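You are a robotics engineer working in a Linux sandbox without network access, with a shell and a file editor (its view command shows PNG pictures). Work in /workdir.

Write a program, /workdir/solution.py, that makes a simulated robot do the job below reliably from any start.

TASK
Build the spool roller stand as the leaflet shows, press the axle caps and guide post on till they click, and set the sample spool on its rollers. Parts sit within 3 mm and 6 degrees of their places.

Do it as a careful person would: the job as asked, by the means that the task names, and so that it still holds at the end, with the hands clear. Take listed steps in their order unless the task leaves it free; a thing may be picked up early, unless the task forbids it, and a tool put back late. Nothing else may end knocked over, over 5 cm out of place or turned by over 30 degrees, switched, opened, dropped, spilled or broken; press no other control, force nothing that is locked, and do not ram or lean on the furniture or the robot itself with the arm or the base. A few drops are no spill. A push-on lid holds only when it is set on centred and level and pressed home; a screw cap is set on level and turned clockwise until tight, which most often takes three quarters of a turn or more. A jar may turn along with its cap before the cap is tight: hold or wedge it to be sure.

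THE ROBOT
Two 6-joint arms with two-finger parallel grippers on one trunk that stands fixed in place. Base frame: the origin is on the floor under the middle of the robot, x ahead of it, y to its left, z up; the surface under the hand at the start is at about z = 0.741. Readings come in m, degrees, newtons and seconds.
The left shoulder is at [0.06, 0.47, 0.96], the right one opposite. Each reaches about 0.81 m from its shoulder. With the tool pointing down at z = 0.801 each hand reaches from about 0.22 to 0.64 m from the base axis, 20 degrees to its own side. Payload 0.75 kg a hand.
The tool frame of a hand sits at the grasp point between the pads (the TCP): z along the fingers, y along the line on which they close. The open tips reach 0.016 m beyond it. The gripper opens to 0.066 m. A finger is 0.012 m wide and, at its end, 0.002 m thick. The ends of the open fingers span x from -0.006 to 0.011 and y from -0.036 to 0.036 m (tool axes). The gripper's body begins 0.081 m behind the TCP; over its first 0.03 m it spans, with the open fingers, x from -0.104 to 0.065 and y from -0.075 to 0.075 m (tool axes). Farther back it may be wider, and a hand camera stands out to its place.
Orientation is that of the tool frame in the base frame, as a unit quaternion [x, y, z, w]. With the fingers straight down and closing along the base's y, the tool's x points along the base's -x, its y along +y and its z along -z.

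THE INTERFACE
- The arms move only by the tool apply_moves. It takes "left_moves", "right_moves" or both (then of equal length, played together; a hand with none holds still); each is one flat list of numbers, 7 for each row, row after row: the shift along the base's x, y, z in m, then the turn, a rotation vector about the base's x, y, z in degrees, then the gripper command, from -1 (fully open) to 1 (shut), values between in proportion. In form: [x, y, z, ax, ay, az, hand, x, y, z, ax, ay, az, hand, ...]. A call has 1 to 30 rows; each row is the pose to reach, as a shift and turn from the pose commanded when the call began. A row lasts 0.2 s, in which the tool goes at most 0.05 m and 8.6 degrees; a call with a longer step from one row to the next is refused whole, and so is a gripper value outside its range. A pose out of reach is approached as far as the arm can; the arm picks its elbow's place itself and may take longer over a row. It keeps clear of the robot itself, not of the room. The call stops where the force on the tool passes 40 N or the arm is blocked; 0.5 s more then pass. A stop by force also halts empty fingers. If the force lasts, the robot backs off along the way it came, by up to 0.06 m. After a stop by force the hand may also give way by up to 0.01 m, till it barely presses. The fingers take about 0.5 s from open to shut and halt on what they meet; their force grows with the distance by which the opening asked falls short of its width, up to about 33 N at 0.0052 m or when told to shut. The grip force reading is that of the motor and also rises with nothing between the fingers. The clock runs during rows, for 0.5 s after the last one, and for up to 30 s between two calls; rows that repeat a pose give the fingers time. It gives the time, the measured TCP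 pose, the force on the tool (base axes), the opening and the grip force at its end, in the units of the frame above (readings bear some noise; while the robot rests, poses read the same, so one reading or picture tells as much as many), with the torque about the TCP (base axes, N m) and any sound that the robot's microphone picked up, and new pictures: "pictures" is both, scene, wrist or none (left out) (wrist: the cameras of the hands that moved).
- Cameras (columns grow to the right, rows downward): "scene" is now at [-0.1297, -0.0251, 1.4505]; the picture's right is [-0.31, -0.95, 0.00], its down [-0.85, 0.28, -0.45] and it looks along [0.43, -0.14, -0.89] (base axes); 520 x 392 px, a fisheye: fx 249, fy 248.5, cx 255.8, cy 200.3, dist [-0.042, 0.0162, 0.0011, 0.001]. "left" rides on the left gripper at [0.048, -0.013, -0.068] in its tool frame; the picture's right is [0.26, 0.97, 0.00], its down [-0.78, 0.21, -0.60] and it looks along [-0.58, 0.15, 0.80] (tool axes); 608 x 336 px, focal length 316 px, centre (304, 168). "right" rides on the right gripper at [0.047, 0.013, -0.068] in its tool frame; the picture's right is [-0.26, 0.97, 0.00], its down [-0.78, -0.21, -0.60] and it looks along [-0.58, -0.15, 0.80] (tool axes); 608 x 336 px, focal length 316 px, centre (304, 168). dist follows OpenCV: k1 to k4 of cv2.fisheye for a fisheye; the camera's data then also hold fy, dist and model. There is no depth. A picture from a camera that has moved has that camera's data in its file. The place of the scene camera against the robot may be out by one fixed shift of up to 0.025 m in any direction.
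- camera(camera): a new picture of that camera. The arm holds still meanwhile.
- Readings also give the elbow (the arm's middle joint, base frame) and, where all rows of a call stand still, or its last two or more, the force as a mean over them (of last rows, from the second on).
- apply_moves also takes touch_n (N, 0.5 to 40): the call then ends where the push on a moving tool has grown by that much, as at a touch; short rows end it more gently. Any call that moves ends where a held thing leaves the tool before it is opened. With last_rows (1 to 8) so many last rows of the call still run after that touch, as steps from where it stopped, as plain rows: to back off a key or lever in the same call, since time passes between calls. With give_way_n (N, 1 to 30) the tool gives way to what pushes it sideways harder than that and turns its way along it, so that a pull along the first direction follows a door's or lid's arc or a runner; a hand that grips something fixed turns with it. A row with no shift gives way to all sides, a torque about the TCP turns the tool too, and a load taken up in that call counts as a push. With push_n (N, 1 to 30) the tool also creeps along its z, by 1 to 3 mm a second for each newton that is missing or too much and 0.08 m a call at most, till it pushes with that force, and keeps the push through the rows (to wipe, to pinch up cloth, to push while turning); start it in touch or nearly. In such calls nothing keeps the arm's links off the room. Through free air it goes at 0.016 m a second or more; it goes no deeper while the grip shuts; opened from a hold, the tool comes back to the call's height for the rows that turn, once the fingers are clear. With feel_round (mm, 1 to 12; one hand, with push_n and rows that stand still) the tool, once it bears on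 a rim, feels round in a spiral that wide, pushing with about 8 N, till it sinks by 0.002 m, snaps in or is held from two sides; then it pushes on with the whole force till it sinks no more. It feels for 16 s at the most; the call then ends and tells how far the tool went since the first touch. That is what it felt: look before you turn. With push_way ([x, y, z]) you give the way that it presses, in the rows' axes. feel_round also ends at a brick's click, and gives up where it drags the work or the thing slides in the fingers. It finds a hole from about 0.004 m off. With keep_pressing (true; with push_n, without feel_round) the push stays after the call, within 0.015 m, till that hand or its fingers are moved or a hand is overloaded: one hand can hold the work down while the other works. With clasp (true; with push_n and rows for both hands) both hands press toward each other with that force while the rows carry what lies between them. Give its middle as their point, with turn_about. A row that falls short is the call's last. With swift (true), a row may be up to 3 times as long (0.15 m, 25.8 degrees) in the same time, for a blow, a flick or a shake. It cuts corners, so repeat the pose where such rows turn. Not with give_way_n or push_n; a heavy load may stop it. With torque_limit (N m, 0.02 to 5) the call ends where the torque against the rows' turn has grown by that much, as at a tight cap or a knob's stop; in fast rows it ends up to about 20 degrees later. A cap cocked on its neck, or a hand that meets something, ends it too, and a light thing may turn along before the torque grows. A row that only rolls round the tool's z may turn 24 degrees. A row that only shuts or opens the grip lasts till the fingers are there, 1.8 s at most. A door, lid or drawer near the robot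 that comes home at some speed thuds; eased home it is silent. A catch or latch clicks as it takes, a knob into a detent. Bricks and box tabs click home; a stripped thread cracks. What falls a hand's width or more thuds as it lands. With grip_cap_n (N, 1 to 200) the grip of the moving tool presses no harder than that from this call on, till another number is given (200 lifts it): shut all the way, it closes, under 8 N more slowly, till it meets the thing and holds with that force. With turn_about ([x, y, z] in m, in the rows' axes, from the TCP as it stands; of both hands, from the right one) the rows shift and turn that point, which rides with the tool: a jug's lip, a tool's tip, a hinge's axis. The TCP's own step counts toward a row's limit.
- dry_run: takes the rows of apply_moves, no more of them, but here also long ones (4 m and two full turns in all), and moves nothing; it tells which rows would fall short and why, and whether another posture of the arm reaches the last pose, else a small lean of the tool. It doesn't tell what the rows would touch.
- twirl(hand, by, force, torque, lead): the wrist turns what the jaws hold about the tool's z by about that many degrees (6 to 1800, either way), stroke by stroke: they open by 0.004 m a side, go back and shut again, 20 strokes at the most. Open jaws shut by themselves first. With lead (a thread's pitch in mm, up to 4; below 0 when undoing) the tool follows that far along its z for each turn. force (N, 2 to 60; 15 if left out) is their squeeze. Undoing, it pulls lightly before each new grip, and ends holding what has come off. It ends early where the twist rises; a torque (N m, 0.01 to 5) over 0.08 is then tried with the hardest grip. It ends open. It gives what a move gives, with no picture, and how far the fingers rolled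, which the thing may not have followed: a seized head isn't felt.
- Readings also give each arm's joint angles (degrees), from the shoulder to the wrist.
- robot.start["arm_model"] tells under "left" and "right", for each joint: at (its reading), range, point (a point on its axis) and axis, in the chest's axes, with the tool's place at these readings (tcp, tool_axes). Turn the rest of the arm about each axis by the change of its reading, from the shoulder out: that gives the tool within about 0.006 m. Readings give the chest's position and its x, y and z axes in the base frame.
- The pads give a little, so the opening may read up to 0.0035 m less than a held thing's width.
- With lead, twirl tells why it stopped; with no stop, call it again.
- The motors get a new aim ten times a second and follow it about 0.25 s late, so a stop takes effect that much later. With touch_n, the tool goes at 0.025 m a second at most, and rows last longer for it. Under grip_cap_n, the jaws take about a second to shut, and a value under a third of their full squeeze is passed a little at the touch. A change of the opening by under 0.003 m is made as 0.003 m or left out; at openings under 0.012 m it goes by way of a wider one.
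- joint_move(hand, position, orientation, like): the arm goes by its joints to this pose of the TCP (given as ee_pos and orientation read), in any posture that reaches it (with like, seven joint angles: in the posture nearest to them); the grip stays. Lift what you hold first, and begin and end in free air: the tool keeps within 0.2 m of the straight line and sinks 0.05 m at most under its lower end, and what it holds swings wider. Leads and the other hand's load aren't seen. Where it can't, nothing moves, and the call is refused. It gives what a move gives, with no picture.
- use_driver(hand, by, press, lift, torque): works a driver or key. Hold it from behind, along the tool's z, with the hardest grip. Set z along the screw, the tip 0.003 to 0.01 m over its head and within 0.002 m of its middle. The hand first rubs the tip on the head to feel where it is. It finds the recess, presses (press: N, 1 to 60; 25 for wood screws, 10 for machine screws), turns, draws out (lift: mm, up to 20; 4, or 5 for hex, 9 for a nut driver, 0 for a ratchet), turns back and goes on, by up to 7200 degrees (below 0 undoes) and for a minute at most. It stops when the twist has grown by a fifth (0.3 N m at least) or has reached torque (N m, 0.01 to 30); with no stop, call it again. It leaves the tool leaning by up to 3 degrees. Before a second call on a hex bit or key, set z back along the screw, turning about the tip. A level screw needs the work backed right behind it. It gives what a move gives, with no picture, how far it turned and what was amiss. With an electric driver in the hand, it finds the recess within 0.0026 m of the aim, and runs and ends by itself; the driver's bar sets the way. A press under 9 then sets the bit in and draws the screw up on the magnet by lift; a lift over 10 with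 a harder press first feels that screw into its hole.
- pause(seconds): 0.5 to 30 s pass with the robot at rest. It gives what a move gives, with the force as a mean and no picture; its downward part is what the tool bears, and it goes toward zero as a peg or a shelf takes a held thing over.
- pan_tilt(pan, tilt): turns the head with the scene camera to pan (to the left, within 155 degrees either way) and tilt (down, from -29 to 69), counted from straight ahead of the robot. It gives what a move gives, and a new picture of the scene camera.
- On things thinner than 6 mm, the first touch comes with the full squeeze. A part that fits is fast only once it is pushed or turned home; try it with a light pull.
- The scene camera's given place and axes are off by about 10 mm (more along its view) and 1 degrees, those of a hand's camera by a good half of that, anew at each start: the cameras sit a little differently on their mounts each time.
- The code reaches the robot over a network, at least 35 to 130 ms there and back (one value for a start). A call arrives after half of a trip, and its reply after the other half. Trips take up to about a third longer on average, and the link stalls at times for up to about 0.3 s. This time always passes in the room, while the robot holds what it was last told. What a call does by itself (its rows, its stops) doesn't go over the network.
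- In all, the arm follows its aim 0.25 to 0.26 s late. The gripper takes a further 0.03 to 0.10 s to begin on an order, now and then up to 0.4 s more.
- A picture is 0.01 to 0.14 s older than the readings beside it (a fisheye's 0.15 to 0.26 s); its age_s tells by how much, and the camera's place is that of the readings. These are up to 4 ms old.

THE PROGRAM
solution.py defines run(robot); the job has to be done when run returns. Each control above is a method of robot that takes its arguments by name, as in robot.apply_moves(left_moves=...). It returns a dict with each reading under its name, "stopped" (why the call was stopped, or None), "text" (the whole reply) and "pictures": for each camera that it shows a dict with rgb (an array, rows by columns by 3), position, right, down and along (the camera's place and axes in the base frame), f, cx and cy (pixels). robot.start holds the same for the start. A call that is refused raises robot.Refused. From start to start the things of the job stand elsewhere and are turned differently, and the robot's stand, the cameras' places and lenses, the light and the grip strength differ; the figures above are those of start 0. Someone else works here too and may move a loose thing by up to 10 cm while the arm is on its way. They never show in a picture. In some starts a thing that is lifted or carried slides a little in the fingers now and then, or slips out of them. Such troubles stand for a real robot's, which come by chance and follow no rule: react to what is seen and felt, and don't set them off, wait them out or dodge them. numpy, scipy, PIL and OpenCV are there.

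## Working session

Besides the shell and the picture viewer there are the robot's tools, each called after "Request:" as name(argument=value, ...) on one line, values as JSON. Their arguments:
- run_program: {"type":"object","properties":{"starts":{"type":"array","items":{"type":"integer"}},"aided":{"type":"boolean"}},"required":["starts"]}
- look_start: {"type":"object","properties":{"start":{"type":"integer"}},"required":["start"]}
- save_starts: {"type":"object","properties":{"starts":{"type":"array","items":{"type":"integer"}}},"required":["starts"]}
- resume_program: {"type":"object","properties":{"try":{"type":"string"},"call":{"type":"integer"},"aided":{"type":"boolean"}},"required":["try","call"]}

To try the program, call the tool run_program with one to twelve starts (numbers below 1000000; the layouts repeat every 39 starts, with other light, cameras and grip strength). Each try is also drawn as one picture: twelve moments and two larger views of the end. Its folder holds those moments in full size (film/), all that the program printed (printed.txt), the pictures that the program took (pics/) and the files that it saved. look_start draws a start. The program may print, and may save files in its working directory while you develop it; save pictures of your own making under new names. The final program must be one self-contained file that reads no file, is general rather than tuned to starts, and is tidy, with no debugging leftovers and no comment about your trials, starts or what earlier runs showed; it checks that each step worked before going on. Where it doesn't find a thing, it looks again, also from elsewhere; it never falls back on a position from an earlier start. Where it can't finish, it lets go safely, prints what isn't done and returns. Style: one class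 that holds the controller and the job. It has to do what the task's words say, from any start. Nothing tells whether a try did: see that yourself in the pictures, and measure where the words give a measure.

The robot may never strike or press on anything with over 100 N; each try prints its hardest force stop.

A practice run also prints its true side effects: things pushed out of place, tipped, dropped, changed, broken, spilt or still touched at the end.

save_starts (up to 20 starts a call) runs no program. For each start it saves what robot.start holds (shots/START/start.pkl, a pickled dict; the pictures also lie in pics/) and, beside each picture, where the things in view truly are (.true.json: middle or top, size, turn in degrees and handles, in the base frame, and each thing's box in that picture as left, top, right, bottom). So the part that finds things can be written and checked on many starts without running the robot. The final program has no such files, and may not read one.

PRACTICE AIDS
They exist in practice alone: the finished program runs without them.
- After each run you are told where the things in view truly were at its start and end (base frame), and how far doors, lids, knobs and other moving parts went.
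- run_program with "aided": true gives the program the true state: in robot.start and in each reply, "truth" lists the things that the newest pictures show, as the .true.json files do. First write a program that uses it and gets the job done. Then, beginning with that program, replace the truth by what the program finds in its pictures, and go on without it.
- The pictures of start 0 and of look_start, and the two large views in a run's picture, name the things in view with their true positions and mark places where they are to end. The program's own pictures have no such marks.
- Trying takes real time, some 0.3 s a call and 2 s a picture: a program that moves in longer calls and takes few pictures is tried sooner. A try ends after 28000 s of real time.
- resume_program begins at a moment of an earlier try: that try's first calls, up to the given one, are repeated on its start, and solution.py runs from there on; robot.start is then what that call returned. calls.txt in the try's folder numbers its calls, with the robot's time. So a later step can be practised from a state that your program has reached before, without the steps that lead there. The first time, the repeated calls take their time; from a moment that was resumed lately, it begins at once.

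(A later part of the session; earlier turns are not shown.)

View /workdir/v/a.png

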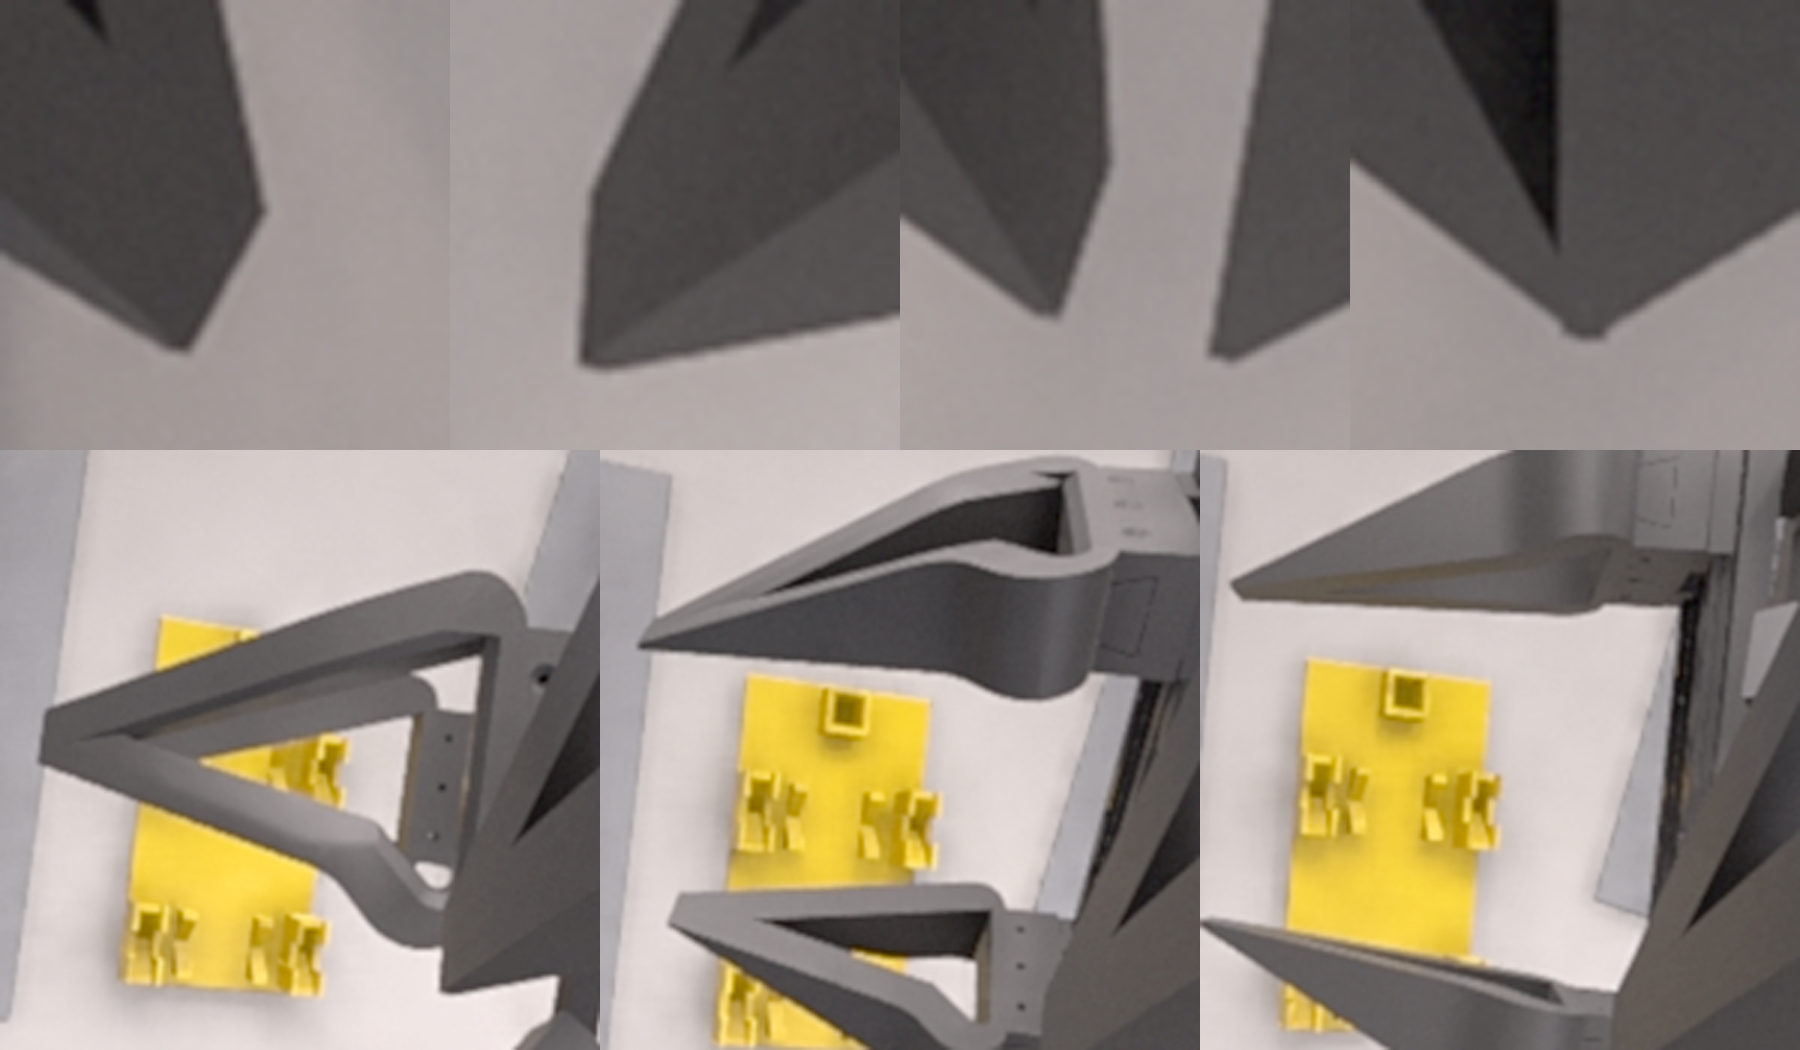

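```bash
cd /workdir && cat > src/50_vision.py <<'E'
# ---------------------------------------------------------------- seeing

HUES = {'yellow': (30, 64, 0.5), 'orange': (-8, 26, 0.5), 'purple': (255, 315, 0.35),
        'green': (68, 135, 0.4), 'blue': (195, 240, 0.35)}
TINTS = {'yellow': (0.5, 0.5, -1.1), 'orange': (1.0, -0.6, -0.5), 'purple': (0.9, -2.1, 1.1),
         'green': (-0.4, 1.1, -0.8), 'blue': (-1.6, 0.0, 1.5), 'black': (-0.15, -0.2, -0.15)}


def make_view(rgb, camera, focal, centre):
    """A pinhole picture, balanced so that the table is white, with the camera's pose."""
    rgb = rgb.astype(np.float32)
    sample = rgb[::4, ::4].reshape(-1, 3)
    greys = sample[np.ptp(sample, axis=1) <= 0.35 * sample.max(1)]
    white = greys[greys.sum(1) >= np.percentile(greys.sum(1), 70)].mean(0) if len(greys) else 255
    return Record(rgb=rgb / (white + 1), camera=camera, focal=focal, centre=np.array(centre),
                  hidden=np.zeros(rgb.shape[:2], bool), bodies=[])


def has_colour(rgb, colour):
    """Which pixels show one of the parts' colours."""
    hue, saturation, value = np.moveaxis(cv2.cvtColor(np.maximum(rgb, 0), cv2.COLOR_RGB2HSV), -1, 0)
    if colour == 'black':
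        return (value < 0.45) & (saturation * value < 0.08)
    low, high, least = HUES[colour]
    return ((hue - low) % 360 < high - low) & (saturation > least) & (saturation * value > 0.07)


def project(view, points):
    """Pixels and depths of points."""
    local = apply(inv(view.camera), points)
    return local[..., :2] / np.maximum(local[..., 2:], 2 * MM) * view.focal + view.centre, local[..., 2]


def backproject(view, pixel, height):
    """The point at a height that a pixel shows."""
    ray = view.camera[:3, :3] @ np.r_[(np.asarray(pixel) - view.centre) / view.focal, 1]
    return view.camera[:3, 3] + ray * (height - view.camera[2, 3]) / min(ray[2], -0.05)


def silhouette(view, shape, T, colour=None):
    """The pixels that a shape, or its solids of one colour, would cover."""
    mask = np.zeros(view.hidden.shape, np.uint8)
    for corners, paint in zip(shape.solids, shape.colours):
        pixels, depths = project(view, apply(T, corners))
        if colour in (None, paint) and depths.max() > 0:
            cv2.fillConvexPoly(mask, cv2.convexHull(np.round(pixels * 8).astype(np.int32)), 1, cv2.LINE_8, 3)
    return mask > 0


def grown(mask, pixels):
    disc = cv2.getStructuringElement(cv2.MORPH_ELLIPSE, (2 * pixels + 1,) * 2)
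    return cv2.dilate(mask.astype(np.uint8), disc) > 0


def unobstructed(view, points):
    """Which points lie in the picture with neither a finger nor another thing in front."""
    pixels, depths = project(view, points)
    free = (depths > 0.01) & (pixels > 3).all(1) & (pixels < np.array(view.hidden.shape[::-1]) - 4).all(1)
    free[free] = ~view.hidden[tuple(np.round(pixels[free, ::-1]).astype(int).T)]
    eye = view.camera[:3, 3]
    rays = unit(points - eye)
    for shape, T in view.bodies:
        near = free & (norm(np.cross(rays, T[:3, 3] - eye), axis=1) < shape.radius)
        if near.any():
            free[near] = cast(shape, apply(inv(T), eye), apply(inv(T), points[near])) > 0.99
    return free


def visible_edges(view, shape, T):
    """The edge points of a shape that a view should show, each with the outward direction in the picture."""
    eye = apply(inv(T), view.camera[:3, 3])
    sight = unit(eye - shape.points)
    one, other = (shape.faces * sight).sum(2)
    outline = one * other < 0
    crease = (one > 0.15) & (other > 0.15) & ((shape.faces[0] * shape.faces[1]).sum(1) < 0.85)
    index = np.flatnonzero(outline | crease)
    index = index[unobstructed(view, apply(T, shape.points[index]))]
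    index = index[cast(shape, eye, shape.points[index]) > 0.995]
    points = shape.points[index]
    outward = unit(np.cross(sight[index], shape.runs[index]))
    outward *= np.sign((outward * shape.faces[:, index].sum(0)).sum(1) + 1e-9)[:, None]
    pixel = outward * norm(points - eye, axis=1)[:, None] / view.focal
    outer = outline[index]
    for apart in 1, 3.5:
        outer[outer] = np.isinf(cast(shape, eye, (points + apart * pixel)[outer]))
    across = project(view, apply(T, points + 0.1 * MM * shape.runs[index]))[0] - project(view, apply(T, points))[0]
    across = unit(across[:, ::-1] * [1, -1])
    beside = project(view, apply(T, points + pixel))[0] - project(view, apply(T, points))[0]
    across *= np.sign((across * beside).sum(1))[:, None]
    return Record(points=points, across=across, outer=outer, paint=shape.paint[index])


def find_edges(view, edges, T, reach):
    """Where the picture shows each edge point, within so many pixels across it, and how much that counts."""
    pixels = project(view, apply(T, edges.points))[0]
    if not len(pixels):
        return pixels, np.zeros(0)
    offsets = np.arange(-reach - 2, reach + 2.1, 0.5)
    grid = (pixels[:, None] + edges.across[:, None] * offsets[:, None]).astype(np.float32)
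    lines = cv2.remap(view.rgb, grid[..., 0], grid[..., 1], cv2.INTER_CUBIC, borderMode=cv2.BORDER_REPLICATE)
    drops = lines[:, 2:-4] - lines[:, 4:-2]
    strength = np.abs(drops.mean(2))
    worth = np.where(edges.outer, 1.0, 0.3 * (reach < 3.5)) * (edges.paint != 'unseen')
    for colour in TINTS.keys() & set(edges.paint):
        own = (edges.paint == colour) & (edges.outer | (colour == 'blue'))
        if own.any():
            inside = has_colour(lines[own], colour)[:, :-6] | (colour == 'black')
            strength[own] = (drops[own] @ np.float32(TINTS[colour])) * inside
    strength *= cv2.remap(np.uint8(~view.hidden), grid[:, 3:-3, 0], grid[:, 3:-3, 1], cv2.INTER_NEAREST)
    before, here, after = strength[:, :-2], strength[:, 1:-1], strength[:, 2:]
    offsets = offsets[4:-4]
    peaks = here * (here >= before) * (here >= after)
    best = np.arange(len(peaks)), np.argmax(peaks * np.exp(-0.5 * (offsets / reach) ** 2), axis=1)
    between = (before - after)[best] / ((before - 2 * here + after)[best] - 1e-9)
    found = pixels + edges.across * (offsets[best[1]] + 0.25 * np.clip(between, -1, 1))[:, None]
    return found, worth * (peaks[best] > 0.025)


def edge_equations(view, edges, T, found):
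    """The misfit of edge points in pixels, and its change with a shift and turn of the shape."""
    points = apply(T, edges.points)
    pixels, depths = project(view, points)
    slope = np.c_[edges.across * view.focal, -(edges.across * (pixels - view.centre)).sum(1)] / depths[:, None]
    slope = slope @ view.camera[:3, :3].T
    return ((pixels - found) * edges.across).sum(1), np.c_[slope, np.cross(points - T[:3, 3], slope)]


def fit(sights, guess, prior, reaches=(12, 8, 5, 3, 2), start=None):
    """Fits one pose to (view, shape) pairs. The prior is the inverse covariance of the guess."""
    T = guess if start is None else start
    for reach in reaches:
        matches = []
        for view, shape in sights:
            edges = visible_edges(view, shape, T)
            matches.append((view, edges, *find_edges(view, edges, T, reach)))
        worth = np.concatenate([match[3] for match in matches])
        for _ in range(4):
            misfit, rows = map(np.concatenate, zip(*[edge_equations(v, e, T, found) for v, e, found, _ in matches]))
            weights = worth / (1 + (4 * misfit / reach) ** 2) / (reach / 2) ** 2
            information = rows.T @ (rows * weights[:, None])
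            T = moved(T, -np.linalg.solve(information + prior, rows.T @ (weights * misfit) + prior @ gap(guess, T)))
    counted = np.concatenate([edges.outer & (edges.paint != 'unseen') for _, edges, _, _ in matches])
    agreeing = (counted & (worth > 0) & (np.abs(misfit) < 1)).sum()
    return Record(pose=T, information=information, shown=counted.sum(), support=agreeing / max(counted.sum(), 1))


def certainty(*spreads):
    """An inverse covariance from three spreads in millimetres and three in degrees."""
    return np.diag(1 / (np.array(spreads) * np.repeat([MM, DEG], 3)) ** 2)


E
cat > tools/dev.py <<'E'
import glob,pickle,json,sys,time
for f in sorted(glob.glob('/workdir/src/[0-9]*.py')): exec(compile(open(f).read(),f,'exec'))
np.set_printoptions(precision=2,suppress=True,linewidth=200)
U=np.repeat([MM,DEG],3)
def campose(p):
    T=np.eye(4); T[:3,:3]=Rotation.from_matrix(np.array([p['right'],p['down'],p['along']]).T).as_matrix(); T[:3,3]=p['position']; return T
def pview(p,cam=None): return make_view(p['rgb'],campose(p) if cam is None else cam,p['f'],(p['cx']-.5,p['cy']-.5))
def draw(view,items,sc=2,size=None,rot=True):
    im=cv2.resize((np.clip(view.rgb[...,::-1]*.85,0,1)**.75*255).astype(np.uint8),None,fx=sc,fy=sc,interpolation=cv2.INTER_CUBIC); c=None
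    for shape,T in items:
        e=visible_edges(view,shape,T); uv=project(view,apply(T,e.points))[0]
        if c is None and len(uv): c=(uv.max(0)+uv.min(0))/2
        for q,o,p in zip(uv,e.outer,e.paint): cv2.circle(im,tuple(np.round(((q+.5)*sc-.5)*8).astype(int)),6,(0,255,255) if p=='unseen' else (0,255,0) if o else (255,255,0),-1,cv2.LINE_AA,3)
    if size:
        if c is None: c=view.centre
        im=cv2.getRectSubPix(im,(size[0],size[1]),tuple(np.round(c*sc)+.5))
    return np.ascontiguousarray(im[::-1,::-1]) if rot else im
def mont(ims,cols,f='/workdir/v/a.png'):
    H=max(i.shape[0] for i in ims);W=max(i.shape[1] for i in ims)
    ims=[cv2.copyMakeBorder(i,0,H-i.shape[0],0,W-i.shape[1],0) for i in ims]
    while len(ims)%cols: ims.append(ims[0]*0)
    cv2.imwrite(f,np.vstack([np.hstack(ims[i:i+cols]) for i in range(0,len(ims),cols)]))
def point_shift(S,S2,P):
    """displacement of edge points P of S when its corners move to those of S2"""
    A=[];B=[];o=0
    for V in S.solids:
        n=len(V)//2; r=np.arange(n); a=(r+1)%n; A+=[r+o,r+o,r+n+o]; B+=[r+n+o,a+o,a+n+o]; o+=2*n
    A=np.concatenate(A);B=np.concatenate(B); a=S.corners[A]; d=S.corners[B]-a
    t=np.clip(((P[:,None]-a)*d).sum(2)/((d*d).sum(1)+1e-15),0,1); k=norm(P[:,None]-a-t[...,None]*d,axis=2).argmin(1); t=t[np.arange(len(P)),k][:,None]
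    return np.array([(c-S.corners)[A[k]]*(1-t)+(c-S.corners)[B[k]]*t for c in S2])
def fit_model(build,spacing,par,keys,obs,reaches,damp=1.,focal=False):
    """obs: records with view, T, guess, prior, arg, group (shared pose)"""
    def corners(p,a): return np.vstack([v for g in build(Record(**p),*a).values() for v in g])*MM
    groups={}
    for o in obs: groups.setdefault(getattr(o,'group',id(o)),[]).append(o)
    for R in reaches:
        cache={}; n=len(keys); H=np.eye(n)*damp; b=np.zeros(n); back=[]; res=[]
        for g in groups.values():
            J=[];r=[];w=[]
            for o in g:
                a=getattr(o,'arg',())
                if a not in cache: cache[a]=make_shape(spacing,**build(Record(**par),*a)),[corners({**par,k:par[k]+.01},a) for k in keys]
                S,S2=cache[a]; o.shape=S; e=visible_edges(o.view,S,o.T)
                if not len(e.points): continue
                f,wo=find_edges(o.view,e,o.T,R); m,rows=edge_equations(o.view,e,o.T,f)
                J.append(np.c_[rows,np.einsum('kpi,pi->pk',point_shift(S,S2,e.points)@o.T[:3,:3].T,rows[:,:3])/.01]); r.append(m); w.append(wo/(1+(4*m/R)**2)/(R/2)**2); res+=list(abs(m[wo>0]))
                o.support=((abs(m)<1)&(wo>0)&e.outer).sum()/max(1,(e.outer&(e.paint!='unseen')).sum())
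            if not J: continue
            J=np.vstack(J);r=np.concatenate(r);w=np.concatenate(w); A=J.T@(J*w[:,None]); c=J.T@(w*r); o=g[0]
            A[:6,:6]+=o.prior; c[:6]+=o.prior@gap(o.guess,o.T); Ai=inv(A[:6,:6])
            H+=A[6:,6:]-A[6:,:6]@Ai@A[:6,6:]; b+=c[6:]-A[6:,:6]@Ai@c[:6]; back.append((g,Ai,A[:6,6:],c[:6]))
        x=-np.linalg.solve(H,b)
        for k,d in zip(keys,x): par[k]+=d
        for g,Ai,A,c in back:
            T=moved(g[0].T,-Ai@(c+A@x))
            for o in g: o.T=T
    print('median',np.median(res).round(2),len(res),' '.join(f'{k}={par[k]:.2f}' for k in keys))
E
cat > tools/fit_finger.py <<'E'
exec(open('/workdir/tools/dev.py').read())
par=dict(zt=16.,x0=-2.5,x1=7.5,t=1.,y0=0.,yi=1.,xa=-17.,xb=22.,yo=17.,zk=-36.)
def build(p,w):
    B=[];Un=[]
    for s in (1,-1):
        m=np.array([1,s,1]); o=[0,w/2,0]; k=(-66-p.zt)/(p.zk-p.zt); ex=lambda a,b:a+(b-a)*k
        B.append((prism(2,p.zk,p.zt,rectangle(p.xa,p.xb,p.yi,p.yo),rectangle(p.x0,p.x1,p.y0,p.t))+o)*m)
        Un.append((prism(2,-66,p.zk,rectangle(ex(p.x0,p.xa),ex(p.x1,p.xb),ex(p.y0,p.yi),ex(p.t,p.yo)),rectangle(p.xa,p.xb,p.yi,p.yo))+o)*m)
    return dict(black=B,unseen=Un)
St=[pickle.load(open(f,'rb')) for f in sorted(glob.glob('/workdir/shots/*/start.pkl'))]
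M={h:nudge(np.mean([twist(inv(forward(h,read_joints(h,s)))@campose(s['pictures'][h])) for s in St],0)) for h in HANDS}
print({h:np.round(twist(M[h]),5).tolist() for h in HANDS})
pr=certainty(4,4,4,.5,.5,.5); obs=[]
def ob(r,h,**k): return Record(view=pview(r['pictures'][h],M[h]),T=pose(),guess=pose(),prior=pr,arg=(round(r[h+'_grip_width']*1000,1),),h=h,**k)
for s in St:
    for h in HANDS: obs.append(ob(s,h))
for f in glob.glob('/workdir/runs/018*/log.pkl'): obs+=[ob(r,'left',group=f) for t,c,r in pickle.load(open(f,'rb')) if t=='open']
fit_model(build,1.5,par,['zt'],obs,(50,40,30),1e6)
keys=[k for k in par if k!='zk']
fit_model(build,1.5,par,keys,obs,(30,20,15,10,6,4))
obs=[o for o in obs if o.support>.5]; print(len(obs))
fit_model(build,1.5,par,keys,obs,(4,3.6,3.6,2,2,2))
for h in HANDS:
    E=np.array([gap(M[h],inv(o.T)@M[h])/U for o in obs if o.h==h and not hasattr(o,'group')]); print(h,E.mean(0),E.std(0),abs(E).max(0))
print(np.sort([o.support for o in obs])[::6])
mont([draw(o.view,[(o.shape,o.T)],1) for o in obs[:3]+obs[-6:]],3)
E
time python tools/fit_finger.py
```

```text
{'left': [0.04795, -0.01266, -0.06807, -0.54426, -0.41895, 1.26367], 'right': [0.04762, 0.01273, -0.06663, -0.44876, -0.58307, 1.75989]}
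median 3.02 17030 zt=16.00
median 0.17 16438 zt=15.96 x0=-1.09 x1=8.88 t=1.45 y0=-0.05 yi=5.10 xa=-19.78 xb=19.44 yo=23.99
114
median 0.15 20933 zt=15.95 x0=-1.26 x1=8.73 t=1.56 y0=-0.01 yi=5.14 xa=-19.97 xb=19.07 yo=24.61
left [-0.01 -0.21 -0.35 -0.01  0.   -0.03] [3.44 3.87 6.04 0.33 0.3  0.44] [10.2   8.94 15.02  0.69  0.98  1.8 ]
right [-0.23 -0.9   0.61 -0.03  0.04 -0.32] [4.31 3.37 5.43 0.34 0.32 0.71] [11.   10.32 12.79  0.79  1.09  1.84]
[0.62 0.73 0.84 0.85 0.88 0.91 0.92 0.94 0.94 0.95 0.96 0.96 0.97 0.97 0.97 0.98 0.98 0.99 1.  ]
real	0m8.869s
user	0m8.626s
sys	0m0.376s
```

View /workdir/v/a.png

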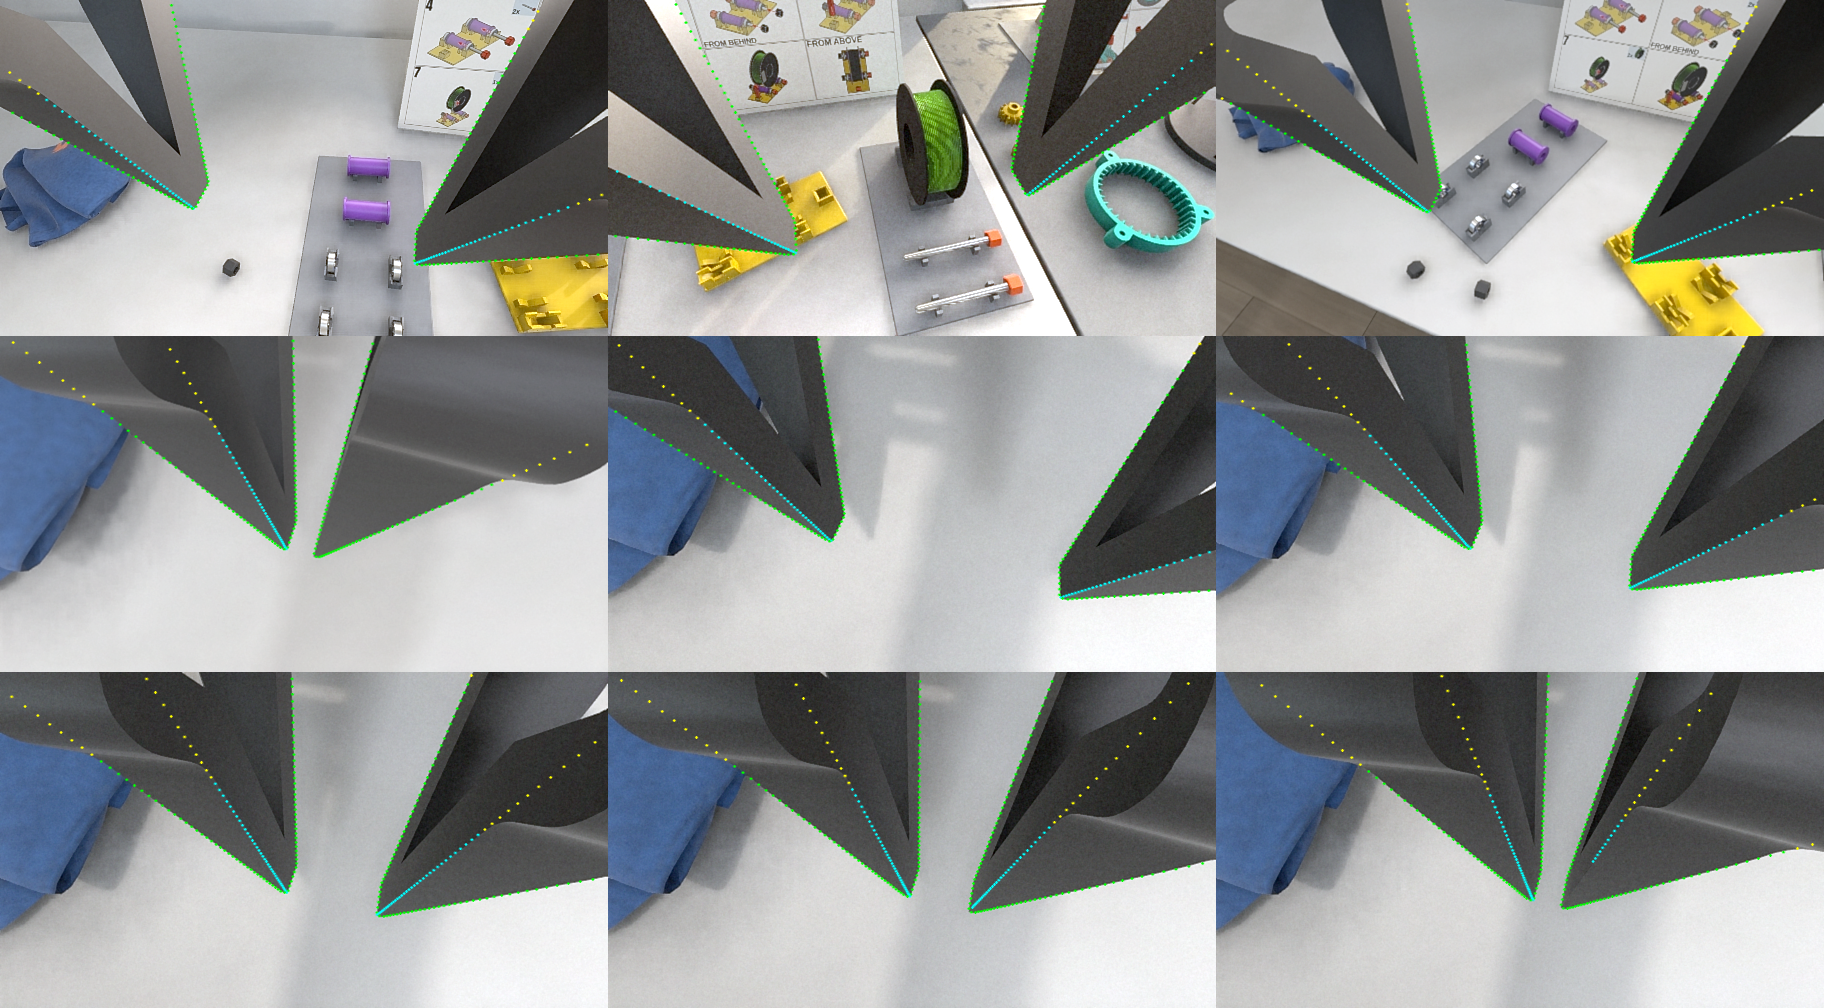

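```bash
cd /workdir && cat >> src/50_vision.py <<'E'
def search(view, shape, colour, poses, reach):
    """The pose, slid over the table by up to so many pixels, whose outline best covers its colour."""
    seen = ~view.hidden
    for other, T in view.bodies:
        seen &= ~silhouette(view, other, T, colour)
    height, width = seen.shape
    margin = reach + 8
    seen, painted = (np.pad(m, margin).astype(np.float32) for m in (seen, seen & has_colour(view.rgb, colour)))
    best = Record(overlap=0, pose=poses[0])
    for T in poses:
        mask = silhouette(view, shape, T, colour)
        x, y, w, h = cv2.boundingRect(mask.astype(np.uint8))
        if w < 2:
            continue
        stamp = np.pad(mask[y:y + h, x:x + w], 8)
        window = np.s_[y:y + h + 2 * margin, x:x + w + 2 * margin]
        common, shown, around = (cv2.matchTemplate(image[window], template.astype(np.float32), cv2.TM_CCORR)
                                 for image, template in ((painted, stamp), (seen, stamp), (painted, grown(stamp, 8))))
        _, overlap, _, at = cv2.minMaxLoc(common / (0.8 * shown + 0.2 * stamp.sum() + around - common))
        if overlap > best.overlap:
            middle = backproject(view, project(view, T[:3, 3])[0] + at - reach, T[2, 3])
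            best = Record(overlap=overlap, pose=pose(middle - T[:3, 3]) @ T)
    return best


E
cat > tools/models_dev.py <<'E'
FP=dict(zt=16.,x0=-1.26,x1=8.73,t=1.56,y0=0.,yi=5.14,xa=-19.97,xb=19.07,yo=24.61,zk=-36.)
import functools
@functools.cache
def fingers(w):
    p=Record(**FP); B=[];Un=[]
    for s in (1,-1):
        m=np.array([1,s,1]); o=[0,w/2,0]
        B.append((prism(2,p.zk,p.zt,rectangle(p.xa,p.xb,p.yi,p.yo),rectangle(p.x0,p.x1,p.y0,p.t))+o)*m)
        Un.append((prism(1,5.1,27,[(19,-36),(30,-51),(33,-60),(30,-70),(-31,-70),(-20,-36)])+o)*m)
    return make_shape(1.5,black=B,unseen=Un)
M0={'left':nudge([0.04795,-0.01266,-0.06807,-0.54426,-0.41895,1.26367]),'right':nudge([0.04762,0.01273,-0.06663,-0.44876,-0.58307,1.75989])}
BP=dict(t=5.,y1=-20.,y2=60.,px=36.,pl=16.25,wi=3.9,wo=6.9,wt=5.25,hc=22.,H=25.,nw=5.5,nh=17.9,eh=21.8,el=13.3,vz=8.,cx=17.,cw=3.,cl=14.,ch=17.,ce=11.,cv=5.5,sy=-67.,so=9.5,si=6.25,sc=7.45,sh=18.,sd=16.5,W=43.,L=80.,b0=.7)
def pocket(g):
    S=[]
    for a in (1,-1):
        for b in (1,-1): S.append(prism(1,a*g.nw,a*g.pl,[(b*g.wi,1),(b*g.wo,1),(b*g.wo,g.H),(b*g.wt,g.H),(b*g.wi,g.hc)]))
        S.append(box(a*g.wi,a*g.wo,-g.nw,g.nw,1,g.nh))
        S.append(prism(0,-g.wi,g.wi,[(0,1),(a*g.pl,1),(a*g.pl,g.eh),(a*g.el,g.eh),(0,g.vz)]))
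    return S
def cradle(g): return [prism(0,-g.cw,g.cw,[(0,1),(a*g.cl,1),(a*g.cl,g.ch),(a*g.ce,g.ch),(0,g.cv)]) for a in (1,-1)]
def base(g):
    S=[box(-g.W,g.W,-g.L,g.L,g.b0,g.t)]
    for y in (g.y1,g.y2):
        for s in (1,-1): S+=[v+[s*g.px,y,0] for v in pocket(g)]+[v+[s*g.cx,y,0] for v in cradle(g)]
    for s in (1,-1):
        w=[(s*g.si,1),(s*g.so,1),(s*g.so,g.sh),(s*g.sc,g.sh),(s*g.si,g.sd)]
        S+=[prism(a,-g.so,g.so,w)+[0,g.sy,0] for a in (0,1)]
    return dict(yellow=S)
def mount(h,replies):
    r=fit([(pview(r['pictures'][h],M0[h]),fingers(round(r[h+'_grip_width']*1000,1))) for r in replies],pose(),certainty(5,5,5,.6,.6,.6),(50,40,30,20,12,8,4,2,2))
    return inv(r.pose)@M0[h]
def hview(h,r,M):
    T=forward(h,read_joints(h,r)); v=pview(r['pictures'][h],T@M); v.hidden=grown(silhouette(v,fingers(round(r[h+'_grip_width']*1000,1)),T),3); return v
E
cat > tools/an5.py <<'E'
exec(open('/workdir/tools/dev.py').read()+open('/workdir/tools/models_dev.py').read())
S=make_shape(2,**base(Record(**BP))); obs=[]
for f in sorted(glob.glob('/workdir/runs/018*/log.pkl')):
    L=pickle.load(open(f,'rb')); tr=[r for t,c,r in L if t=='truth'][0]; b=[t for t in tr if t['name']=='roller stand base'][0]
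    B=pose([*b['centre'][:2],b['foot_top_z'][0]],Z*b['yaw']*DEG)
    for h in HANDS:
        R=[r for t,c,r in L if t=='cal' and c==h]; M=mount(h,R[:6])
        for r in R:
            v=hview(h,r,M); s=search(v,S,'yellow',[B],50); pr=certainty(20,20,20,4,4,4); ft=fit([(v,S)],s.pose,pr,(10,8,5,3,2))
            obs.append(Record(view=v,T=ft.pose,guess=B,prior=pr*.01,h=h,f=f,q=read_joints(h,r),M=M,ov=s.overlap,info=ft.information,tr=tr))
fit_model(base,2,BP,[k for k in BP if k not in('y1','y2','H')],obs,(2,2,1.5,1.5))
print(np.sort([o.support for o in obs])[::8],np.sort([o.ov for o in obs])[::8])
pickle.dump(obs,open('/tmp/cal.pkl','wb'))
mont([draw(o.view,[(o.shape,o.T)],2,(600,500)) for o in obs[::22]],3)
E
time python tools/an5.py
```

```text
median 0.22 124072 t=4.68 px=35.93 pl=16.16 wi=3.92 wo=6.83 wt=5.25 hc=21.16 nw=5.57 nh=17.67 eh=21.66 el=13.25 vz=8.00 cx=17.05 cw=3.06 cl=13.96 ch=16.73 ce=10.92 cv=5.60 sy=-67.05 so=9.43 si=6.25 sc=7.33 sh=17.69 sd=16.19 W=42.58 L=79.57 b0=2.26
[0.8  0.89 0.92 0.94 0.96 0.97 0.98 0.98 0.98 0.99 0.99 0.99 0.99 1.   1.   1.  ] [0.85 0.89 0.9  0.91 0.91 0.92 0.93 0.93 0.93 0.94 0.94 0.95 0.95 0.96 0.96 0.97]
real	0m36.610s
user	1m8.666s
sys	0m2.591s
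```

View /workdir/v/a.png

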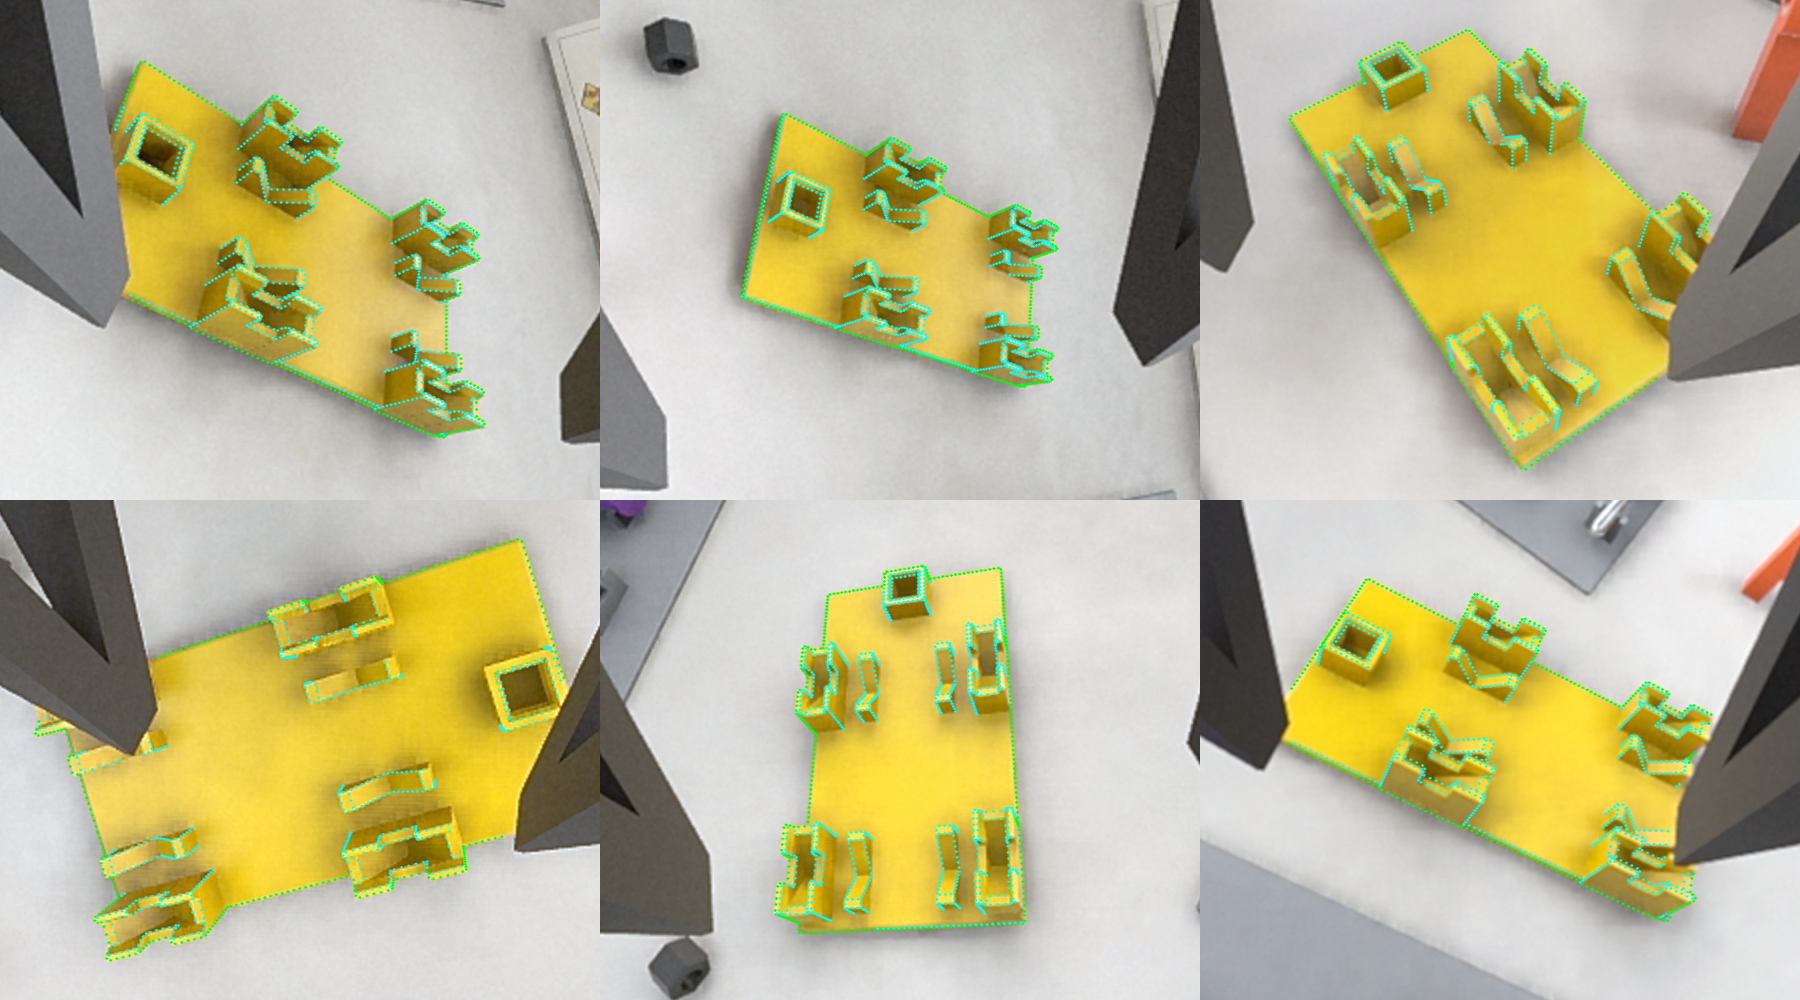

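```bash
cd /workdir && cat > tools/an6.py <<'E'
exec(open('/workdir/tools/dev.py').read())
from scipy.optimize import least_squares
obs=pickle.load(open('/tmp/cal.pkl','rb'))
def sag(h,q):
    F=chain(h,q); ax=np.einsum('jab,jb->ja',F[:6,:3,:3],AXES)
    L=np.cross(np.array([F[2,:3,3]-F[1,:3,3],F[3,:3,3]-F[2,:3,3],F[6,:3,2]]),-Z)@ax.T
    return np.array([0,16*L[0,1]+7.5*L[1,1]+.65*L[2,1],7.5*L[1,2]+.65*L[2,2],.65*L[2,3],.65*L[2,4],0])
for f in sorted({o.f for o in obs}):
  for h in HANDS:
    O=[o for o in obs if o.f==f and o.h==h]; B=O[0].guess
    E=np.array([gap(forward(h,o.q),B@inv(o.T)@forward(h,o.q))/U for o in O]); print(f[-17:-8],h,'err',E.mean(0),E.std(0))
    tau=[sag(h,o.q) for o in O]
    for name,sg in (('off',[2]*6+[1e-4]*6+[1e-4]*6+[1e-4]*6),('off+mnt',[2]*6+[3,3,3,2,2,2]+[1e-4]*12),('+sag',[2]*6+[3,3,3,2,2,2]+[1e-4,.3,.3,1,1,1e-4]+[1e-4]*6),('+gain',[2]*6+[3,3,3,2,2,2]+[1e-4,.3,.3,1,1,1e-4]+[1]*6)):
        sg=np.array(sg+[.3,.3,.3,.01,.01,.3])
        def G(x): return np.array([gap(moved(B,x[24:]*U),forward(h,o.q+(x[:6]+x[12:18]*t+x[18:24]*o.q)*DEG)@nudge(x[6:12]*U)@inv(forward(h,o.q))@o.T)/U for o,t in zip(O,tau)])
        x=least_squares(lambda x:np.r_[(G(x)/[.4,.4,.4,.2,.2,.1]).ravel(),x/sg],np.zeros(30),x_scale=sg).x
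        print('  ',name.ljust(8),G(x).std(0),x[:6],x[{'off':slice(0,0),'off+mnt':slice(6,12),'+sag':slice(12,18),'+gain':slice(18,24)}[name]])
E
python tools/an6.py
```

```text
8_start12 left err [ 0.23 -0.8   0.23 -0.05 -0.85 -2.09] [0.25 0.46 0.41 0.86 0.96 0.4 ]
   off      [0.25 0.26 0.37 0.11 0.15 0.06] [ 0.01  0.02 -0.1  -0.08 -0.07  3.08] []
   off+mnt  [0.15 0.25 0.26 0.13 0.09 0.05] [-0.03  0.06 -0.14  0.01 -0.02  1.34] [-0.13 -0.12 -0.1   0.32 -0.08  1.34]
   +sag     [0.15 0.23 0.28 0.13 0.08 0.04] [-0.03  0.12 -0.16 -0.   -0.02  1.35] [ 0.   -0.01  0.02  0.08  0.05 -0.  ]
   +gain    [0.12 0.21 0.26 0.13 0.08 0.04] [ 0.12 -0.27 -0.21  0.01  0.05  1.34] [ 0.16 -0.03  0.11 -0.02 -0.01  0.02]
8_start12 right err [-0.55 -0.15 -0.86  1.26  0.44 -1.89] [1.56 1.09 1.9  0.35 0.36 0.38]
   off      [0.44 0.3  0.44 0.2  0.1  0.04] [-0.39 -0.14  0.33  1.3  -0.86  1.28] []
   off+mnt  [0.4  0.28 0.42 0.16 0.11 0.05] [-0.4  -0.05  0.24  1.33 -0.8   0.57] [ 0.73 -0.11  0.06  0.08 -0.19  0.57]
   +sag     [0.39 0.27 0.33 0.14 0.13 0.04] [-0.4  -0.49  0.16  1.34 -0.84  0.57] [-0.    0.05  0.13  0.18 -0.25  0.  ]
   +gain    [0.34 0.29 0.24 0.12 0.12 0.05] [-0.9  -0.93 -0.2   1.35 -0.42  0.56] [ 0.58  0.45  0.25 -0.05 -0.14  0.01]
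8_start24 left err [-0.09 -1.53 -0.53  0.09 -1.    0.33] [0.98 1.21 1.05 0.36 0.25 0.34]
   off      [0.26 0.28 0.27 0.1  0.16 0.07] [-0.38 -0.3   0.59  0.92 -1.14 -0.64] []
   off+mnt  [0.25 0.3  0.22 0.06 0.13 0.06] [-0.4  -0.16  0.43  0.93 -1.04 -0.37] [ 0.19  0.01 -0.61  0.09 -0.14 -0.37]
   +sag     [0.23 0.31 0.21 0.06 0.13 0.06] [-0.4  -0.16  0.43  0.92 -1.03 -0.38] [ 0.    0.   -0.   -0.04 -0.12  0.  ]
   +gain    [0.2  0.27 0.23 0.06 0.12 0.06] [-0.3  -0.54  0.28  0.92 -0.92 -0.38] [ 0.11  0.01  0.15 -0.2  -0.03  0.01]
8_start24 right err [-0.81  1.16  0.3   0.52 -0.38 -0.14] [0.59 0.97 0.56 0.29 0.23 0.15]
   off      [0.27 0.25 0.4  0.28 0.15 0.07] [ 0.13 -0.14  0.04 -0.01 -0.46 -0.19] []
   off+mnt  [0.17 0.2  0.33 0.22 0.1  0.07] [ 0.15 -0.02 -0.11 -0.03 -0.31  0.02] [ 0.35  0.06 -0.13 -0.16 -0.25  0.02]
   +sag     [0.18 0.19 0.25 0.22 0.11 0.06] [ 0.14 -0.31 -0.57 -0.03 -0.35  0.02] [0.   0.03 0.27 0.23 0.01 0.  ]
   +gain    [0.17 0.15 0.25 0.21 0.1  0.06] [-0.06 -0.69 -0.82 -0.01 -0.41  0.02] [ 0.23  0.19  0.28  0.12  0.15 -0.  ]
18_start3 left err [-2.11 -3.16 -3.12  1.7  -2.53 -2.21] [2.97 2.4  3.77 0.35 0.26 0.56]
   off      [0.23 0.26 0.31 0.15 0.11 0.05] [-1.17  0.34 -0.34  3.23 -0.25  0.21] []
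   off+mnt  [0.17 0.2  0.27 0.15 0.11 0.05] [-1.18  0.22 -0.23  3.21 -0.27  0.1 ] [-0.41  0.13  0.76  0.01 -0.03  0.1 ]
   +sag     [0.18 0.2  0.24 0.14 0.11 0.05] [-1.18  0.38 -0.45  3.21 -0.26  0.11] [-0.   -0.02  0.08 -0.02 -0.06 -0.  ]
   +gain    [0.14 0.13 0.16 0.15 0.11 0.05] [-1.41  0.12 -0.47  3.23 -0.28  0.11] [-0.26 -0.45 -0.    0.02 -0.03  0.01]
18_start3 right err [-2.34  3.88 -1.72 -1.31 -2.56  4.61] [1.91 2.17 3.04 0.83 1.41 0.54]
   off      [0.25 0.11 0.35 0.14 0.15 0.05] [ 1.1   0.15 -0.07 -2.43 -0.64 -4.23] []
   off+mnt  [0.21 0.15 0.35 0.14 0.13 0.05] [ 1.11  0.24 -0.15 -2.45 -0.58 -2.07] [ 0.29  0.01 -0.43 -0.09 -0.07 -2.07]
   +sag     [0.19 0.18 0.28 0.14 0.13 0.05] [ 1.11 -0.03 -0.12 -2.43 -0.61 -2.06] [ 0.    0.03  0.04  0.13 -0.17  0.  ]
   +gain    [0.15 0.15 0.27 0.13 0.13 0.03] [ 1.1  -0.56 -0.13 -2.44 -0.81 -2.06] [ 0.03 -0.12  0.23 -0.05  0.21  0.02]
18_start4 left err [-0.58  0.21  0.18  0.29  0.63  4.34] [0.45 1.15 0.76 1.18 1.28 0.45]
   off      [0.26 0.22 0.42 0.39 0.14 0.1 ] [-0.03 -0.12  0.08  0.01 -0.17 -4.51] []
   off+mnt  [0.19 0.2  0.36 0.33 0.15 0.09] [-0.04  0.09 -0.12  0.02 -0.03 -2.3 ] [ 0.59  0.01 -0.7   0.05 -0.27 -2.3 ]
   +sag     [0.21 0.21 0.29 0.33 0.15 0.09] [-0.04 -0.09 -0.05  0.03 -0.03 -2.3 ] [-0.    0.03 -0.01 -0.01  0.23 -0.  ]
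   +gain    [0.21 0.19 0.29 0.33 0.15 0.09] [ 0.17 -0.46 -0.41  0.03  0.01 -2.31] [ 0.24  0.12  0.21 -0.11  0.07  0.04]
18_start4 right err [-1.43  4.63 -1.78  0.58 -2.07  1.52] [1.59 1.53 1.63 0.48 0.77 0.92]
   off      [0.4  0.33 0.51 0.13 0.13 0.04] [ 0.59 -0.17  0.66 -0.75 -2.23 -1.71] []
   off+mnt  [0.33 0.3  0.45 0.15 0.13 0.03] [ 0.57 -0.02  0.5  -0.72 -2.14 -0.91] [ 0.45 -0.08 -0.59  0.05 -0.12 -0.91]
   +sag     [0.31 0.27 0.3  0.13 0.16 0.04] [ 0.56 -0.53  0.2  -0.68 -2.19 -0.93] [-0.    0.06  0.24  0.23 -0.17  0.  ]
   +gain    [0.23 0.28 0.29 0.12 0.16 0.03] [ 0.31 -1.15  0.53 -0.7  -2.27 -0.92] [ 0.28 -0.17  0.09 -0.1   0.15  0.03]
```

```bash
cd /workdir && cat > /tmp/t.py <<'E'
import sys; sys.path.insert(0,'tools')
from lay import things
exec(open('/workdir/tools/dev.py').read())
import collections; D=collections.defaultdict(list); SZ=collections.defaultdict(set)
for s in range(40):
    T=things(s)
    for t in T: SZ[t['name']].add(tuple(t['size']))
    for rack,parts in (('bearing rack',('blue bearing','flanged roller')),('axle rack',('steel axle','small sample spool'))):
        r=[t for t in T if t['name']==rack][0]; R=pose([*r['centre'][:2],r['foot_top_z'][0]],Z*r['yaw']*DEG)
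        for t in T:
            if t['name'] in parts:
                p=apply(inv(R),t['centre'])/MM; D[t['name'],round(p[0]/36),round(p[1]/50)].append([*p,(t['yaw']-r['yaw']+180)%360-180])
for k,v in D.items(): print(k,len(v),np.mean(v,0),np.std(v,0))
for k,v in SZ.items(): print(k,list(v)[:2],end='; ')
E
python /tmp/t.py
```

```text
Traceback (most recent call last):
  File "/tmp/t.py", line 7, in <module>
    for t in T: SZ[t['name']].add(tuple(t['size']))
                                        ~^^^^^^^^
KeyError: 'size'
```

```bash
cd /workdir && sed -i "s/t\['size'\]/t.get('size',())/" /tmp/t.py && python /tmp/t.py; python tools/crop.py v/a.png 3 -3 210 80 410 260 runs/009_start176/pics/0{11,15,25,30,34,39}_right.png;  python tools/crop.py v/b.png 2 -3 160 110 460 270 runs/009_start176/pics/{078,087,093,107}_right.png
```

```text
('blue bearing', -1, -2) 35 [ -35.79 -105.1    20.    -90.  ] [0.6  0.42 0.   0.  ]
('blue bearing', 1, -2) 36 [  36.21 -104.92   20.    -90.  ] [0.6  0.38 0.   0.  ]
('blue bearing', -1, -1) 38 [-36.01 -39.97  20.   -90.  ] [0.5  0.45 0.   0.  ]
('blue bearing', 1, -1) 39 [ 36.04 -40.08  20.   -90.  ] [0.48 0.45 0.   0.  ]
('flanged roller', 0, 1) 40 [ -0.05  29.94  22.   -90.  ] [0.45 0.31 0.   0.  ]
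('flanged roller', 0, 2) 40 [ -0.2   99.97  22.   -90.  ] [0.61 0.39 0.   0.  ]
('small sample spool', 0, 1) 40 [-0.06 53.33 74.   90.  ] [0.55 0.41 0.   0.  ]
('steel axle', 0, -2) 39 [   2.91 -107.97   18.     88.23] [0.83 0.35 0.   0.42]
('steel axle', 0, -1) 40 [  2.92 -55.04  18.    88.22] [0.56 0.28 0.   0.42]
axle rack [(0.15, 0.25, 0.019)]; bearing rack [(0.15, 0.26, 0.021)]; black axle cap [(0.017, 0.02, 0.014)]; blue bearing [(0.022, 0.022, 0.007)]; filament guide post [(0.02, 0.012, 0.067)]; flanged roller [(0.03, 0.03, 0.056)]; planet gear [(0.041, 0.041, 0.025)]; ring gear [(0.141, 0.143, 0.024)]; roller stand base [(0.086, 0.16, 0.025)]; small sample spool [(0.14, 0.14, 0.045)]; steel axle [(0.017, 0.02, 0.112)]; roller stand leaflet [(0.42, 0.193, 0.265)]; blue t-shirt [()]; 
```

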